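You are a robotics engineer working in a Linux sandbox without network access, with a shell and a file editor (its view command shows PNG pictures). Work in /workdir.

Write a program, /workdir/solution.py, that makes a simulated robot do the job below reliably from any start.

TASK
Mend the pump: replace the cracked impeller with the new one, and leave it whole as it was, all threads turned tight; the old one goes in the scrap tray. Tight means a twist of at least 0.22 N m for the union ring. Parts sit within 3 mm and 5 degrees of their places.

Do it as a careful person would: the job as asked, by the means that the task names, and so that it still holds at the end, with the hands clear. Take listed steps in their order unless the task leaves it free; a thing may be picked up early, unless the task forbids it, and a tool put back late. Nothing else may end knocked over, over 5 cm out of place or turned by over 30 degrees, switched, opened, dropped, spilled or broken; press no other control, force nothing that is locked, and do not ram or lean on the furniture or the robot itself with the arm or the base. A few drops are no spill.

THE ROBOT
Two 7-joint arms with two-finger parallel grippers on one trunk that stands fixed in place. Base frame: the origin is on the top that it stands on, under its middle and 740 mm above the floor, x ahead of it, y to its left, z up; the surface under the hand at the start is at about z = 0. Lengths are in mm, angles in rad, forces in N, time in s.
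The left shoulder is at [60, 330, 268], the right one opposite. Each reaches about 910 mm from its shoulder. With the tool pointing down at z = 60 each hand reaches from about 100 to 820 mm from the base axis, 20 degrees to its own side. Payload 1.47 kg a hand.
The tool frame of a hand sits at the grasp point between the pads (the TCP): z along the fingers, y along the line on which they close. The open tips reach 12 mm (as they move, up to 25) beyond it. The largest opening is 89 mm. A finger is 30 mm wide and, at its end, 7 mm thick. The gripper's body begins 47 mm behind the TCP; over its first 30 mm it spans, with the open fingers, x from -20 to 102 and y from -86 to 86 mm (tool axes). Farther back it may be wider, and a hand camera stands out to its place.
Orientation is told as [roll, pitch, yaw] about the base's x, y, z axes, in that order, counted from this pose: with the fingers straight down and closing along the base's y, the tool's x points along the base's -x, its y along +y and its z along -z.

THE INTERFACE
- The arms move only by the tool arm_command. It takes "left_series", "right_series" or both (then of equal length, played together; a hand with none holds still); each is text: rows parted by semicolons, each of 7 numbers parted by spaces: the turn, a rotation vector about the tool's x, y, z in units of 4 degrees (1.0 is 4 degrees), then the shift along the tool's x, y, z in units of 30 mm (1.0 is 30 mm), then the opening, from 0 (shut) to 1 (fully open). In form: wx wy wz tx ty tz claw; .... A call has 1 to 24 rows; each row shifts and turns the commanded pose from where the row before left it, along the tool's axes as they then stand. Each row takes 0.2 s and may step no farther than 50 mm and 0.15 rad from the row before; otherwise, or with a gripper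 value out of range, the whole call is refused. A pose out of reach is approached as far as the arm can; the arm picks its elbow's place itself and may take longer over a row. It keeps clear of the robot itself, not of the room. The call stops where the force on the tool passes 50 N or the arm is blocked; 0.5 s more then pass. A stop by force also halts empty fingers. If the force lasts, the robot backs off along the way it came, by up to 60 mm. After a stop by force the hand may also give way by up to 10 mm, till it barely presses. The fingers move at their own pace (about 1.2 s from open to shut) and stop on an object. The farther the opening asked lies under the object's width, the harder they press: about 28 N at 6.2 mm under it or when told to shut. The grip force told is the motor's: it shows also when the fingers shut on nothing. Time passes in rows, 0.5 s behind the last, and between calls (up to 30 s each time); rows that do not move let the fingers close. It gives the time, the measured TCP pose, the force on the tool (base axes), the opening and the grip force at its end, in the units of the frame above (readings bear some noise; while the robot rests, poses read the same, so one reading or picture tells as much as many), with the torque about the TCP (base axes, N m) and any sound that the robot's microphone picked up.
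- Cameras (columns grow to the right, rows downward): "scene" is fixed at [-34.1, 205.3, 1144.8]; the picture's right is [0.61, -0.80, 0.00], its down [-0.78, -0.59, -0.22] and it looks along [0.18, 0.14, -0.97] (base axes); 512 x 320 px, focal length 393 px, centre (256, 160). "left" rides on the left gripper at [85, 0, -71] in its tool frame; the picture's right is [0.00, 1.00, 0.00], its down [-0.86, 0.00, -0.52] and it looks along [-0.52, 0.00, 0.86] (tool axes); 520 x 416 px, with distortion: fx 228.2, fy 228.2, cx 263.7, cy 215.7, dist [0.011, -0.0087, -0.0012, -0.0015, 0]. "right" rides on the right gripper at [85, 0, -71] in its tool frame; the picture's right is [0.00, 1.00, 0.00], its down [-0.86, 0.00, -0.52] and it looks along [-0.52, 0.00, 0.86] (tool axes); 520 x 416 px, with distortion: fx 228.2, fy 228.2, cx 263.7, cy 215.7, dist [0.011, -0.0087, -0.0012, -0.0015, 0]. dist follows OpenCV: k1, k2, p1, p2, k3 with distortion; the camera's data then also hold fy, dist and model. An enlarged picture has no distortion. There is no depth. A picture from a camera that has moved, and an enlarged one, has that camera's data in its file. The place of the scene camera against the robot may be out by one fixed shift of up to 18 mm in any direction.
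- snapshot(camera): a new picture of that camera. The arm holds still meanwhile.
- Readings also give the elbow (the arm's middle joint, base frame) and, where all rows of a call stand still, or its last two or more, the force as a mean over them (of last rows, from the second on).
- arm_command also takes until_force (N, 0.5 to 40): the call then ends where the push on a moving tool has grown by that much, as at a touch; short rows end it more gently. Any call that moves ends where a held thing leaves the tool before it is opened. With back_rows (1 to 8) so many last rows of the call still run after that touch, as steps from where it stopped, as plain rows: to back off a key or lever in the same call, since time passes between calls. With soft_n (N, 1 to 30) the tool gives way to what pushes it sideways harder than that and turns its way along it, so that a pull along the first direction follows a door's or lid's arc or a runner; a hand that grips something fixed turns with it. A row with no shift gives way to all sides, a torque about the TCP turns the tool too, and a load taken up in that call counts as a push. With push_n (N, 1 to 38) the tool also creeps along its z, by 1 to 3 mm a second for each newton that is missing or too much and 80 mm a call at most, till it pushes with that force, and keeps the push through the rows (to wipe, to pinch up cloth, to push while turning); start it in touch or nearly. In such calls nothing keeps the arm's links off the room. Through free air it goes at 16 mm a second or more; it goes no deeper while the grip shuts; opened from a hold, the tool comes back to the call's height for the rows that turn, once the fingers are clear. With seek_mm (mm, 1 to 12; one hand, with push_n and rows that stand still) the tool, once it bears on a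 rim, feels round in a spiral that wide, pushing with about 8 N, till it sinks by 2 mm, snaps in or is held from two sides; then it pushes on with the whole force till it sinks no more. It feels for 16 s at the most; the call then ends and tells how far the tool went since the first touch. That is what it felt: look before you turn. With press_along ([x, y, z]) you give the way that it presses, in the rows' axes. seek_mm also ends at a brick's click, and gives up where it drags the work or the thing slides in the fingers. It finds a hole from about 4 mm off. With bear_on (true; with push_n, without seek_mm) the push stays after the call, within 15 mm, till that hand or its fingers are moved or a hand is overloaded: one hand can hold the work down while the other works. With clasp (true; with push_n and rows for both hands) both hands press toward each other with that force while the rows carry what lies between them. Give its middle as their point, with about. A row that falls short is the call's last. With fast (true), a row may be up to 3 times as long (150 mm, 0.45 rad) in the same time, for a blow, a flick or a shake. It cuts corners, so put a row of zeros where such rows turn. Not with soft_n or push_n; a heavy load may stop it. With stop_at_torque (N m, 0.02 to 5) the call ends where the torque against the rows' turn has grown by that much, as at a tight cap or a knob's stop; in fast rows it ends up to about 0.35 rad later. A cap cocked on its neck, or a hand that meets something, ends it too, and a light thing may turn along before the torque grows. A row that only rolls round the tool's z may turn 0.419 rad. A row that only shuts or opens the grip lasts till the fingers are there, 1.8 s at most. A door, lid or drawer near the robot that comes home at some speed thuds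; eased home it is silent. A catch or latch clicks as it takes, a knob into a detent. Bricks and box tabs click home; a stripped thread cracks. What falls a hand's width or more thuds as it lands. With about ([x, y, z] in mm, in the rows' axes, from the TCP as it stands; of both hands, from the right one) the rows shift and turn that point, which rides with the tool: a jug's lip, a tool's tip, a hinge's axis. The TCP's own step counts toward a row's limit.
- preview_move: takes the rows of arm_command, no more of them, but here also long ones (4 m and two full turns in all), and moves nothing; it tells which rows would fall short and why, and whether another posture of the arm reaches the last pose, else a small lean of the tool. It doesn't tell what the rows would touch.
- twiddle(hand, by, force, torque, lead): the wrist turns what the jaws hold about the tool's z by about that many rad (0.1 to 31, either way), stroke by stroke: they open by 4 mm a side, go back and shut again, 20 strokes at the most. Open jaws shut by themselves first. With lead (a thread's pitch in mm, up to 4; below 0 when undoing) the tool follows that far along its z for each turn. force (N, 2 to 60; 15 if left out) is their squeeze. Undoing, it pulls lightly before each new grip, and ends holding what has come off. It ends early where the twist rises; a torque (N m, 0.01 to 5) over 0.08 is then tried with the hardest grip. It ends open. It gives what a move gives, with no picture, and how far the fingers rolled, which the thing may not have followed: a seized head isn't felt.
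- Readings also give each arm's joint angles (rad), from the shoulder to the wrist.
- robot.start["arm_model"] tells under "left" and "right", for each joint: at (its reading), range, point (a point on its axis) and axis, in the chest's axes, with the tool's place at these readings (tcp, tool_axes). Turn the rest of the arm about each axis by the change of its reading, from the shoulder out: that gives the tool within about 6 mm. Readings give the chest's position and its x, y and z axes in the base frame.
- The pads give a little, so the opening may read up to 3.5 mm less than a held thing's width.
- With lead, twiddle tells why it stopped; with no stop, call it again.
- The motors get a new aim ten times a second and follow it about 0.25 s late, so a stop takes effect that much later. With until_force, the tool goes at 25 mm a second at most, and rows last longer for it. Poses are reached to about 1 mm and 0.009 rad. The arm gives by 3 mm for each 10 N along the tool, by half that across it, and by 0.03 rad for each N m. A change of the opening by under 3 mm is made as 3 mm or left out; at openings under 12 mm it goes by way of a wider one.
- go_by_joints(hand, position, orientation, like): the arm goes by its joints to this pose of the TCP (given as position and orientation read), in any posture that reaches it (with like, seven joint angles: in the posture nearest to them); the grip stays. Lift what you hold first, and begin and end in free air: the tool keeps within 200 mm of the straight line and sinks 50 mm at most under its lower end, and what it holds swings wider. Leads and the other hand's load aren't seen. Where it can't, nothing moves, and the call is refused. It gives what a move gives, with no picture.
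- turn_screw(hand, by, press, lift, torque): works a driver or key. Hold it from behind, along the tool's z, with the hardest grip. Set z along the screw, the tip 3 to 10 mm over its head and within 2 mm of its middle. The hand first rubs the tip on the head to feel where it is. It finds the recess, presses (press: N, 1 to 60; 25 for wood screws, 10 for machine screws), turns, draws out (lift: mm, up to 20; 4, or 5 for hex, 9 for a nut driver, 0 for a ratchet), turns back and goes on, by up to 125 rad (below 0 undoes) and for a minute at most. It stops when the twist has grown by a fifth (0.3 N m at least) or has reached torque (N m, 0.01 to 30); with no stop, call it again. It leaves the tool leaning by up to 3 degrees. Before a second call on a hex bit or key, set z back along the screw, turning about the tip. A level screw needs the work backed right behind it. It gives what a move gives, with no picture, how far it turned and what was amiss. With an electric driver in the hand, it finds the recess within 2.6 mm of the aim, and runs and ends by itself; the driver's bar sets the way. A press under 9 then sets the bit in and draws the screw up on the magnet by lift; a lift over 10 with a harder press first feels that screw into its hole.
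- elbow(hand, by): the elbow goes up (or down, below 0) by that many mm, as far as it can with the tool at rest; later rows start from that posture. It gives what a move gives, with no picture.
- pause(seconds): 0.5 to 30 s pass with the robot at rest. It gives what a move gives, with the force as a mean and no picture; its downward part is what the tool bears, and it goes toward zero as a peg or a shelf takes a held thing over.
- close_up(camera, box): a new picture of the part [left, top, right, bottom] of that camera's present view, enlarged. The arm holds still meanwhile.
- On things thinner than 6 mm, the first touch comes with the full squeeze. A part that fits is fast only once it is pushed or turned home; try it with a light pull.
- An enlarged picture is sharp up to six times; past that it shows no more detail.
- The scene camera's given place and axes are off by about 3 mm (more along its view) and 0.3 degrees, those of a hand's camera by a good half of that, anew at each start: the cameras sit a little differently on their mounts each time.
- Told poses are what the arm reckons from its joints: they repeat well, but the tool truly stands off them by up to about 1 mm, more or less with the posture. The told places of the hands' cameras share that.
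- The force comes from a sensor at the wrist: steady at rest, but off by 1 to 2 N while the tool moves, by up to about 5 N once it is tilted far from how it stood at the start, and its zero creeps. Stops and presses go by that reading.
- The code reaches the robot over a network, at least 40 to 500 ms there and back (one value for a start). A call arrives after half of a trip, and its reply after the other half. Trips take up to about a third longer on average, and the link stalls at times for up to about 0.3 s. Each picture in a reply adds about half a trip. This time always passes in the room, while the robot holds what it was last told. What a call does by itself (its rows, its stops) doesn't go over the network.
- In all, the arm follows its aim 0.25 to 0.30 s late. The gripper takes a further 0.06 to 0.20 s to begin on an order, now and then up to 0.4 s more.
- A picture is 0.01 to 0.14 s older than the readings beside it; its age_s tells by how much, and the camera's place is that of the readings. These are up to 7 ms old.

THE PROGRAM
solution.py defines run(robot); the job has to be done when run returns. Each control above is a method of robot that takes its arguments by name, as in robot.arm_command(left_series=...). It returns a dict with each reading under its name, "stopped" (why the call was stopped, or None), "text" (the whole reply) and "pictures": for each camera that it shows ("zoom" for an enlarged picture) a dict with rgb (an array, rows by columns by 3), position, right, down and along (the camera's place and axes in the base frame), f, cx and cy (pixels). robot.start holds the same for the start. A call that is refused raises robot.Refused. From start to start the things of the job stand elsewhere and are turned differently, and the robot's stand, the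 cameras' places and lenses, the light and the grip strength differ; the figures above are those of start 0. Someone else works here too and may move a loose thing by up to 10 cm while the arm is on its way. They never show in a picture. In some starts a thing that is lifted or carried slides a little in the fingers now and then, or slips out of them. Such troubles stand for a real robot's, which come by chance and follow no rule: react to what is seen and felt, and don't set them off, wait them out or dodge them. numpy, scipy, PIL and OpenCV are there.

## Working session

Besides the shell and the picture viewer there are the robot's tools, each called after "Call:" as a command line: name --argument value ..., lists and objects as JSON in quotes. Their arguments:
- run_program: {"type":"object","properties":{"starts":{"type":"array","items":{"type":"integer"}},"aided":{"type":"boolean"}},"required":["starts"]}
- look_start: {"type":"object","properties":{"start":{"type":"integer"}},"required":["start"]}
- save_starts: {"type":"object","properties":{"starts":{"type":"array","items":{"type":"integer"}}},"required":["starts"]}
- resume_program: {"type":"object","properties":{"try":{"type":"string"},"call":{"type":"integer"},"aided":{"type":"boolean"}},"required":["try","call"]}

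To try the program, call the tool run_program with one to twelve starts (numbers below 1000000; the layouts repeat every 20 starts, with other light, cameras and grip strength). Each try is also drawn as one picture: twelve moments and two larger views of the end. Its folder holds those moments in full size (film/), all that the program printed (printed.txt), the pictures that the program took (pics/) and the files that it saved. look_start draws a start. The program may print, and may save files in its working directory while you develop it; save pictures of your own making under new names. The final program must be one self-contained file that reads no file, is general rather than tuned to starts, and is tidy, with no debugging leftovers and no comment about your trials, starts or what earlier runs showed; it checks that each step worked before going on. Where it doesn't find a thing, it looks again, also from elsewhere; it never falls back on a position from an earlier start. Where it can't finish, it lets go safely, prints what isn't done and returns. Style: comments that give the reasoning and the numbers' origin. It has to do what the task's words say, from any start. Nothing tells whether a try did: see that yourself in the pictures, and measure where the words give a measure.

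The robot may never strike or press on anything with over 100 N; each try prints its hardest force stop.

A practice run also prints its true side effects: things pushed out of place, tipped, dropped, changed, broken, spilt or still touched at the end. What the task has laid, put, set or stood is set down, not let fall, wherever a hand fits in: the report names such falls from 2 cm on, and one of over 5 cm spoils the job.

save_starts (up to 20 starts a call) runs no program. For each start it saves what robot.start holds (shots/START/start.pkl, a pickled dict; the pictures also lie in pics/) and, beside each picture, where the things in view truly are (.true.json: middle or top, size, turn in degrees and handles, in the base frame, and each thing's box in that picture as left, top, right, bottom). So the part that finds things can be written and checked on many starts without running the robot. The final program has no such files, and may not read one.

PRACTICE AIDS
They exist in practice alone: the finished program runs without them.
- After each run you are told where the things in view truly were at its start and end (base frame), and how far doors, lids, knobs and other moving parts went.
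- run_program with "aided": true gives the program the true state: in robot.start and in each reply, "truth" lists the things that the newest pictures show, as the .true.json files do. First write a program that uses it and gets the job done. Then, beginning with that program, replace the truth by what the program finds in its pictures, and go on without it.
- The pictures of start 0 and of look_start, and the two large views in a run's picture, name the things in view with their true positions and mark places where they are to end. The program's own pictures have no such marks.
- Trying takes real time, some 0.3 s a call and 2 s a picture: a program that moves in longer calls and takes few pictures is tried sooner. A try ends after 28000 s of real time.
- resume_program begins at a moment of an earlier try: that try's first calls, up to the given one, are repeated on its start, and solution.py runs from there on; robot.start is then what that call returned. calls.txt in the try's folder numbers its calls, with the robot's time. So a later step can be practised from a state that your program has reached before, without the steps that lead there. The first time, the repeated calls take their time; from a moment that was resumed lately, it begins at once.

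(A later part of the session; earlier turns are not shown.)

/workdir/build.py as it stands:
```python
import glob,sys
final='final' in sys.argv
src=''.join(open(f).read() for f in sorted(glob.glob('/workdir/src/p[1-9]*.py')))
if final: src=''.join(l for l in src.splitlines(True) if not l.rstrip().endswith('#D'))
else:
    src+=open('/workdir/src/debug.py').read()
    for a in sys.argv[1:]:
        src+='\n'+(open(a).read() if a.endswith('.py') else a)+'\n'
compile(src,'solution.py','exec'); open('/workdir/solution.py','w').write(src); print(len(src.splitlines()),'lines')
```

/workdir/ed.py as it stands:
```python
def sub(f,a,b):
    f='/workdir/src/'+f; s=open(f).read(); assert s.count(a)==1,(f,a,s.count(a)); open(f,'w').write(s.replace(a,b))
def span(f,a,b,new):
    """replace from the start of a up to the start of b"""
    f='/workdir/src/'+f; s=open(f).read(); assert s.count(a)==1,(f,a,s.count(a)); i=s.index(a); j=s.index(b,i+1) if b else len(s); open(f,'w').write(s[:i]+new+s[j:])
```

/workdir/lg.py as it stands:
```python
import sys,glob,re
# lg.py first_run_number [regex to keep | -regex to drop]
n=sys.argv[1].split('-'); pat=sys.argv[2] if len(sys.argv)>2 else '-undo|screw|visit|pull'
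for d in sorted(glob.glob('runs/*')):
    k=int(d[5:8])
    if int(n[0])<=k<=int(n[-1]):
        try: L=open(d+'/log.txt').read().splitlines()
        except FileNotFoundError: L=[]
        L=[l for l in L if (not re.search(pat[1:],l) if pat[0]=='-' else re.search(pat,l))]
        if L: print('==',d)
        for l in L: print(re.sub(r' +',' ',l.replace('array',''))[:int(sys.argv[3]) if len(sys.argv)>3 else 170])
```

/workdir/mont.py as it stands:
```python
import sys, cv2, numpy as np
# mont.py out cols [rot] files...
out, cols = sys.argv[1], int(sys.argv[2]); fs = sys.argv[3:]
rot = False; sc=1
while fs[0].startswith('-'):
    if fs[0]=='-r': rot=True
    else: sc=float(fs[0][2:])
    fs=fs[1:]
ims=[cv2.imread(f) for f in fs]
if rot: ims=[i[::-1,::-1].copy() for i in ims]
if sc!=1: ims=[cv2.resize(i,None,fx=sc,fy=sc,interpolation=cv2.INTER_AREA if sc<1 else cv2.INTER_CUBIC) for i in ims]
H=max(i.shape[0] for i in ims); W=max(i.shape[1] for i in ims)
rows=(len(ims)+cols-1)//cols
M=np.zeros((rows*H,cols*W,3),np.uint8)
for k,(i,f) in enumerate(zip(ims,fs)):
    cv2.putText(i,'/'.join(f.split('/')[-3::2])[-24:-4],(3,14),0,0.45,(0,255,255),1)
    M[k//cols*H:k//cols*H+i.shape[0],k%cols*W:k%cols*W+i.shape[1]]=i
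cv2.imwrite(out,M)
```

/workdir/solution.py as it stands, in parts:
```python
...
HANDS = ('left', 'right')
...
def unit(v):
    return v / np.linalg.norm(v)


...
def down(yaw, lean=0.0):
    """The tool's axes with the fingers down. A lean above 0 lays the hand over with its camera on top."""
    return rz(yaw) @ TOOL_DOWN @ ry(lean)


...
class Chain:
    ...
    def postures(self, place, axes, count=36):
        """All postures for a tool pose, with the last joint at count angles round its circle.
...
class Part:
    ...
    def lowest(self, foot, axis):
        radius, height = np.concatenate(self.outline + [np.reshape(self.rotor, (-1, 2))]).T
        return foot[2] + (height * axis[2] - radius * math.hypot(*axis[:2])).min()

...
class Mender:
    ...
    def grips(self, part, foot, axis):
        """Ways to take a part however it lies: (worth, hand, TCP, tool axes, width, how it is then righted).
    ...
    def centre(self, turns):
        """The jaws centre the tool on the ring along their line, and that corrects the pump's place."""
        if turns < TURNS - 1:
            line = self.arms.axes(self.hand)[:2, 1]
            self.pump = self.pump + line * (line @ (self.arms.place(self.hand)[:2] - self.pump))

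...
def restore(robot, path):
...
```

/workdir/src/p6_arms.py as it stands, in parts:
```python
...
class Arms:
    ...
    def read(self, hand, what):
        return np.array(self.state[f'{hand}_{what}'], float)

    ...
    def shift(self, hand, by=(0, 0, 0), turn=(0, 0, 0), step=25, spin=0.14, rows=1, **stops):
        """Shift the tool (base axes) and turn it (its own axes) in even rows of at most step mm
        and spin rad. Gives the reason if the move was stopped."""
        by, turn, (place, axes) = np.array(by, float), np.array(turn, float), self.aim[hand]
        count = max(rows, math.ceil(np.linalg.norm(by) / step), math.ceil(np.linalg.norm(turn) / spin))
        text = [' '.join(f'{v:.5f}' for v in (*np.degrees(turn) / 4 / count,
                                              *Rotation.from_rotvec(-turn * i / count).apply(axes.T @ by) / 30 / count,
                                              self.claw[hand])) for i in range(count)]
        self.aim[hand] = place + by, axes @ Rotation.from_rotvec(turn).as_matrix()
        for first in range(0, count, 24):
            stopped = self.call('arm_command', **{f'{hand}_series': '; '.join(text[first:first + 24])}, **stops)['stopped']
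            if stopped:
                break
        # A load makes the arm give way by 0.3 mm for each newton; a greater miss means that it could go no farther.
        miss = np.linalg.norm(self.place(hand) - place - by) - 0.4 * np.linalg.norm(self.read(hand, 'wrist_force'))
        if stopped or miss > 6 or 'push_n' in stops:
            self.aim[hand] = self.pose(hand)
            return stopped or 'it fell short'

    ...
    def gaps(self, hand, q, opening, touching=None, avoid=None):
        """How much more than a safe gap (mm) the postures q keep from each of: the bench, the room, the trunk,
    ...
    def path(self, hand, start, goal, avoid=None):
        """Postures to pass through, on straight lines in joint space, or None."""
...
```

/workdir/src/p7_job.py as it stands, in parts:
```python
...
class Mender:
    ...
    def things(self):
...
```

Call:
run_program --starts '[40,41,42,43,44,45,46,47,48,52,53,55]' --aided true

```text
start 40: the program ran to its end; ended at 573 s after 361 calls; force stops 0; side effects: none; picture: runs/037_start40/film.png
truly, at the start (base frame, mm): new impeller middle [235.0, 33.0, 24.0], turned -63.0 degrees; pump cover middle [340.0, 150.0, 133.0], turned -90.0 degrees; union ring middle [340.0, 150.0, 111.0], turned -90.0 degrees; scrap top [55.0, 610.0, 4.0], turned -91.0 degrees; leaflet middle [601.0, 59.0, 133.0], turned -108.0 degrees
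truly, at the end (base frame, mm): pump cover middle [339.0, 150.0, 133.0], turned -91.0 degrees; union ring middle [340.0, 150.0, 111.0], turned -98.0 degrees; cracked impeller middle [58.0, 613.0, 28.0], turned 14.0 degrees; scrap top [55.0, 610.0, 4.0], turned -91.0 degrees; leaflet middle [601.0, 59.0, 133.0], turned -108.0 degrees
drop cracked impeller [340. 150. 159.]
The cracked impeller has slipped out of the fingers.
The pump is mended and the cracked impeller is in the scrap tray.
calls 361 time 572.6

start 41: the program ran to its end; ended at 719 s after 490 calls; force stops 0; side effects: none; picture: runs/037_start41/film.png
truly, at the start (base frame, mm): new impeller middle [105.0, 12.0, 24.0], turned 66.0 degrees; pump cover middle [113.0, -99.0, 133.0], turned 135.0 degrees; union ring middle [113.0, -99.0, 111.0], turned 135.0 degrees; scrap top [640.0, -222.0, 4.0], turned 134.0 degrees; scrap tray middle [640.0, -222.0, 12.0], turned 134.0 degrees
truly, at the end (base frame, mm): new impeller middle [113.0, -99.0, 102.0], turned -41.0 degrees; pump cover middle [114.0, -99.0, 133.0], turned 135.0 degrees; union ring middle [113.0, -99.0, 111.0], turned -85.0 degrees; cracked impeller middle [643.0, -230.0, 28.0], turned -41.0 degrees; scrap top [640.0, -222.0, 4.0], turned 134.0 degrees; leaflet middle [-236.0, -93.0, 133.0], turned 120.0 degrees
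drop union ring [230.  24. 100.]
The union ring has slipped out of the fingers.
drop cracked impeller [417. -67. 126.]
The cracked impeller has slipped out of the fingers.
drop new impeller [106.  10. 205.]
The new impeller has slipped out of the fingers.
The pump is mended and the cracked impeller is in the scrap tray.
calls 490 time 718.7

start 42: the program ran to its end; ended at 797 s after 528 calls; force stops 0; side effects: none; picture: runs/037_start42/film.png
truly, at the start (base frame, mm): new impeller middle [163.0, 258.0, 24.0], turned -104.0 degrees; pump cover middle [110.0, 150.0, 133.0], turned 90.0 degrees; union ring middle [110.0, 150.0, 111.0], turned 90.0 degrees; scrap top [395.0, -310.0, 4.0], turned 89.0 degrees
truly, at the end (base frame, mm): new impeller middle [110.0, 150.0, 102.0], turned 85.0 degrees; pump cover middle [111.0, 150.0, 133.0], turned 71.0 degrees; union ring middle [110.0, 150.0, 111.0], turned 171.0 degrees; scrap top [395.0, -310.0, 4.0], turned 89.0 degrees; leaflet middle [-146.0, 346.0, 133.0], turned 101.0 degrees
drop union ring [292. 111.  88.]
The union ring has slipped out of the fingers.
drop cover [190.  17. 149.]
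The cover has slipped out of the fingers.
drop new impeller [240.  78. 164.]
The new impeller has slipped out of the fingers.
drop union ring [295. 114.  86.]
The union ring has slipped out of the fingers.
The pump is mended and the cracked impeller is in the scrap tray.
calls 522 time 796.5

start 43: the program ran to its end; ended at 565 s after 369 calls; force stops 0; side effects: none; picture: runs/037_start43/film.png
truly, at the start (base frame, mm): new impeller middle [394.0, -24.0, 24.0], turned 93.0 degrees; pump cover middle [340.0, 100.0, 133.0], turned -90.0 degrees; union ring middle [340.0, 100.0, 111.0], turned -90.0 degrees; scrap top [55.0, 560.0, 4.0], turned -91.0 degrees; leaflet middle [630.0, -79.0, 133.0], turned -86.0 degrees
truly, at the end (base frame, mm): pump cover middle [339.0, 100.0, 133.0], turned -90.0 degrees; union ring middle [340.0, 100.0, 111.0], turned 18.0 degrees; cracked impeller middle [53.0, 563.0, 28.0], turned -16.0 degrees; scrap top [55.0, 560.0, 4.0], turned -91.0 degrees; leaflet middle [630.0, -79.0, 133.0], turned -86.0 degrees
drop union ring [182.  17. 104.]
The union ring has slipped out of the fingers.
The pump is mended and the cracked impeller is in the scrap tray.
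calls 369 time 565.0

start 44: the program ran to its end; ended at 1798 s after 1136 calls; force stops 0; side effects: none; picture: runs/037_start44/film.png
truly, at the start (base frame, mm): new impeller middle [172.0, 267.0, 24.0], turned 60.0 degrees; pump cover middle [260.0, 300.0, 133.0], turned 90.0 degrees; union ring middle [260.0, 300.0, 111.0], turned 90.0 degrees; scrap top [545.0, -160.0, 4.0], turned 89.0 degrees
truly, at the end (base frame, mm): new impeller middle [258.0, 299.0, 107.0], turned 124.0 degrees; pump cover middle [125.0, 144.0, 27.0], turned -130.0 degrees; union ring middle [259.0, 115.0, 9.0], turned 168.0 degrees; cracked impeller middle [543.0, -161.0, 28.0], turned -132.0 degrees; scrap top [545.0, -160.0, 4.0], turned 89.0 degrees; leaflet middle [60.0, 633.0, 133.0], turned 88.0 degrees
drop cover [189. 238. 188.]
The cover has slipped out of the fingers.
drop cracked impeller [378. 218. 165.]
The cracked impeller has slipped out of the fingers.
drop new impeller [302. 257. 208.]
The new impeller has slipped out of the fingers.
Stopped: the new impeller cannot be brought to its place. Not done: fit the new impeller; put the cover on; screw the union ring tight
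calls 1135 time 1798.0

start 45: the program ran to its end; ended at 836 s after 461 calls; force stops 0; side effects: none; picture: runs/037_start45/film.png
truly, at the start (base frame, mm): new impeller middle [363.0, -20.0, 24.0], turned 130.0 degrees; pump cover middle [340.0, 100.0, 133.0], turned -90.0 degrees; union ring middle [340.0, 100.0, 111.0], turned -90.0 degrees; scrap top [55.0, 560.0, 4.0], turned -91.0 degrees; leaflet middle [558.0, -186.0, 133.0], turned -90.0 degrees
truly, at the end (base frame, mm): pump cover middle [339.0, 100.0, 133.0], turned -71.0 degrees; union ring middle [340.0, 100.0, 111.0], turned -97.0 degrees; cracked impeller middle [56.0, 566.0, 28.0], turned -19.0 degrees; scrap top [55.0, 560.0, 4.0], turned -91.0 degrees; leaflet middle [558.0, -186.0, 133.0], turned -90.0 degrees
drop new impeller [339. 102. 205.]
The new impeller has slipped out of the fingers.
drop cover [400. 280.  85.]
The cover has slipped out of the fingers.
The pump is mended and the cracked impeller is in the scrap tray.
calls 461 time 835.3

start 46: the program ran to its end; ended at 616 s after 391 calls; force stops 0; side effects: none; picture: runs/037_start46/film.png
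truly, at the start (base frame, mm): pump cover middle [113.0, -99.0, 133.0], turned 135.0 degrees; union ring middle [113.0, -99.0, 111.0], turned 135.0 degrees; scrap top [640.0, -222.0, 4.0], turned 134.0 degrees
truly, at the end (base frame, mm): new impeller middle [65.0, 29.0, 16.0], turned -46.0 degrees; pump cover middle [295.0, -45.0, 27.0], turned 150.0 degrees; union ring middle [194.0, 69.0, 9.0], turned -162.0 degrees; cracked impeller middle [638.0, -219.0, 28.0], turned -122.0 degrees; scrap top [640.0, -222.0, 4.0], turned 134.0 degrees; leaflet middle [-261.0, -65.0, 133.0], turned 123.0 degrees
The cracked impeller has slipped out of the fingers.
The new impeller has slipped out of the fingers.
drop new impeller [184.  74. 119.]
The new impeller has slipped out of the fingers.
Stopped: the new impeller lies where no hand can take it. Not done: fit the new impeller; put the cover on; screw the union ring tight
calls 391 time 615.9

start 47: the program ran to its end; ended at 645 s after 455 calls; force stops 0; side effects: none; picture: runs/037_start47/film.png
truly, at the start (base frame, mm): new impeller middle [140.0, -76.0, 24.0], turned -44.0 degrees; pump cover middle [290.0, 50.0, 133.0], turned -90.0 degrees; union ring middle [290.0, 50.0, 111.0], turned -90.0 degrees; scrap top [5.0, 510.0, 4.0], turned -91.0 degrees; leaflet middle [535.0, -128.0, 133.0], turned -105.0 degrees
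truly, at the end (base frame, mm): pump cover middle [290.0, 49.0, 133.0], turned 177.0 degrees; union ring middle [290.0, 50.0, 111.0], turned -73.0 degrees; cracked impeller middle [2.0, 537.0, 28.0], turned -16.0 degrees; scrap top [5.0, 510.0, 4.0], turned -91.0 degrees; leaflet middle [535.0, -128.0, 133.0], turned -105.0 degrees
drop union ring [276. -88. 153.]
The union ring has slipped out of the fingers.
drop cover [399. 142. 152.]
The cover has slipped out of the fingers.
drop union ring [285. -50. 196.]
The union ring has slipped out of the fingers.
The pump is mended and the cracked impeller is in the scrap tray.
calls 455 time 645.0

start 48: the program ran to its end; ended at 900 s after 579 calls; force stops 0; side effects: none; picture: runs/037_start48/film.png
truly, at the start (base frame, mm): new impeller middle [138.0, 224.0, 24.0], turned -130.0 degrees; pump cover middle [10.0, 150.0, 133.0], turned 90.0 degrees; union ring middle [10.0, 150.0, 111.0], turned 90.0 degrees; scrap top [295.0, -310.0, 4.0], turned 89.0 degrees
truly, at the end (base frame, mm): new impeller middle [138.0, 224.0, 24.0], turned -130.0 degrees; pump cover middle [10.0, 150.0, 133.0], turned 90.0 degrees; union ring middle [168.0, 179.0, 9.0], turned -89.0 degrees; scrap top [295.0, -310.0, 4.0], turned 89.0 degrees
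drop union ring [139. 134. 160.]
The union ring has slipped out of the fingers.
Stopped: the union ring cannot be picked up. Not done: take the union ring off; take the cover off; scrap the cracked impeller; fit the new impeller; put the cover on; screw the union ring tight
calls 579 time 899.8

start 52: the program ran to its end; ended at 810 s after 472 calls; force stops 0; side effects: none; picture: runs/037_start52/film.png
truly, at the start (base frame, mm): new impeller middle [313.0, 430.0, 24.0], turned -3.0 degrees; pump cover middle [160.0, 200.0, 133.0], turned 90.0 degrees; union ring middle [160.0, 200.0, 111.0], turned 90.0 degrees; scrap top [445.0, -260.0, 4.0], turned 89.0 degrees
truly, at the end (base frame, mm): pump cover middle [159.0, 200.0, 133.0], turned 90.0 degrees; union ring middle [160.0, 200.0, 111.0], turned 82.0 degrees; cracked impeller middle [437.0, -235.0, 28.0], turned 179.0 degrees; scrap top [445.0, -260.0, 4.0], turned 89.0 degrees; leaflet middle [-144.0, 425.0, 133.0], turned 94.0 degrees
drop cracked impeller [160. 200. 181.]
The cracked impeller has slipped out of the fingers.
drop new impeller [190. 205. 209.]
The new impeller has slipped out of the fingers.
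The pump is mended and the cracked impeller is in the scrap tray.
calls 471 time 810.0

start 53: the program ran to its end; ended at 296 s after 181 calls; force stops 0; side effects: none; picture: runs/037_start53/film.png
truly, at the start (base frame, mm): new impeller middle [90.0, 119.0, 24.0], turned -81.0 degrees; pump cover middle [113.0, -99.0, 133.0], turned 135.0 degrees; union ring middle [113.0, -99.0, 111.0], turned 135.0 degrees; scrap top [640.0, -222.0, 4.0], turned 134.0 degrees
truly, at the end (base frame, mm): new impeller middle [309.0, -100.0, 24.0], turned -104.0 degrees; pump cover middle [64.0, 44.0, 15.0], turned -44.0 degrees; union ring middle [245.0, 34.0, 9.0], turned -120.0 degrees; cracked impeller middle [113.0, -99.0, 102.0], turned 135.0 degrees; scrap top [640.0, -222.0, 4.0], turned 134.0 degrees; leaflet middle [-183.0, -96.0, 133.0], turned 139.0 degrees
drop cover [254. -86. 152.]
The cover has slipped out of the fingers.
Stopped: the cover lies where no hand can take it. Not done: take the cover off; scrap the cracked impeller; fit the new impeller; put the cover on; screw the union ring tight
calls 181 time 296.0

start 55: the program ran to its end; ended at 620 s after 388 calls; force stops 0; side effects: none; picture: runs/037_start55/film.png
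truly, at the start (base frame, mm): new impeller middle [186.0, -143.0, 24.0], turned -148.0 degrees; pump cover middle [113.0, -170.0, 133.0], turned 135.0 degrees; union ring middle [113.0, -170.0, 111.0], turned 135.0 degrees; scrap top [640.0, -293.0, 4.0], turned 134.0 degrees
truly, at the end (base frame, mm): new impeller middle [113.0, -170.0, 102.0], turned -44.0 degrees; pump cover middle [113.0, -169.0, 133.0], turned 135.0 degrees; union ring middle [113.0, -170.0, 111.0], turned 127.0 degrees; cracked impeller middle [640.0, -290.0, 28.0], turned 123.0 degrees; scrap top [640.0, -293.0, 4.0], turned 134.0 degrees; leaflet middle [-233.0, -216.0, 133.0], turned 124.0 degrees
drop cracked impeller [ 400. -107.  147.]
The cracked impeller has slipped out of the fingers.
The pump is mended and the cracked impeller is in the scrap tray.
calls 388 time 620.1
```

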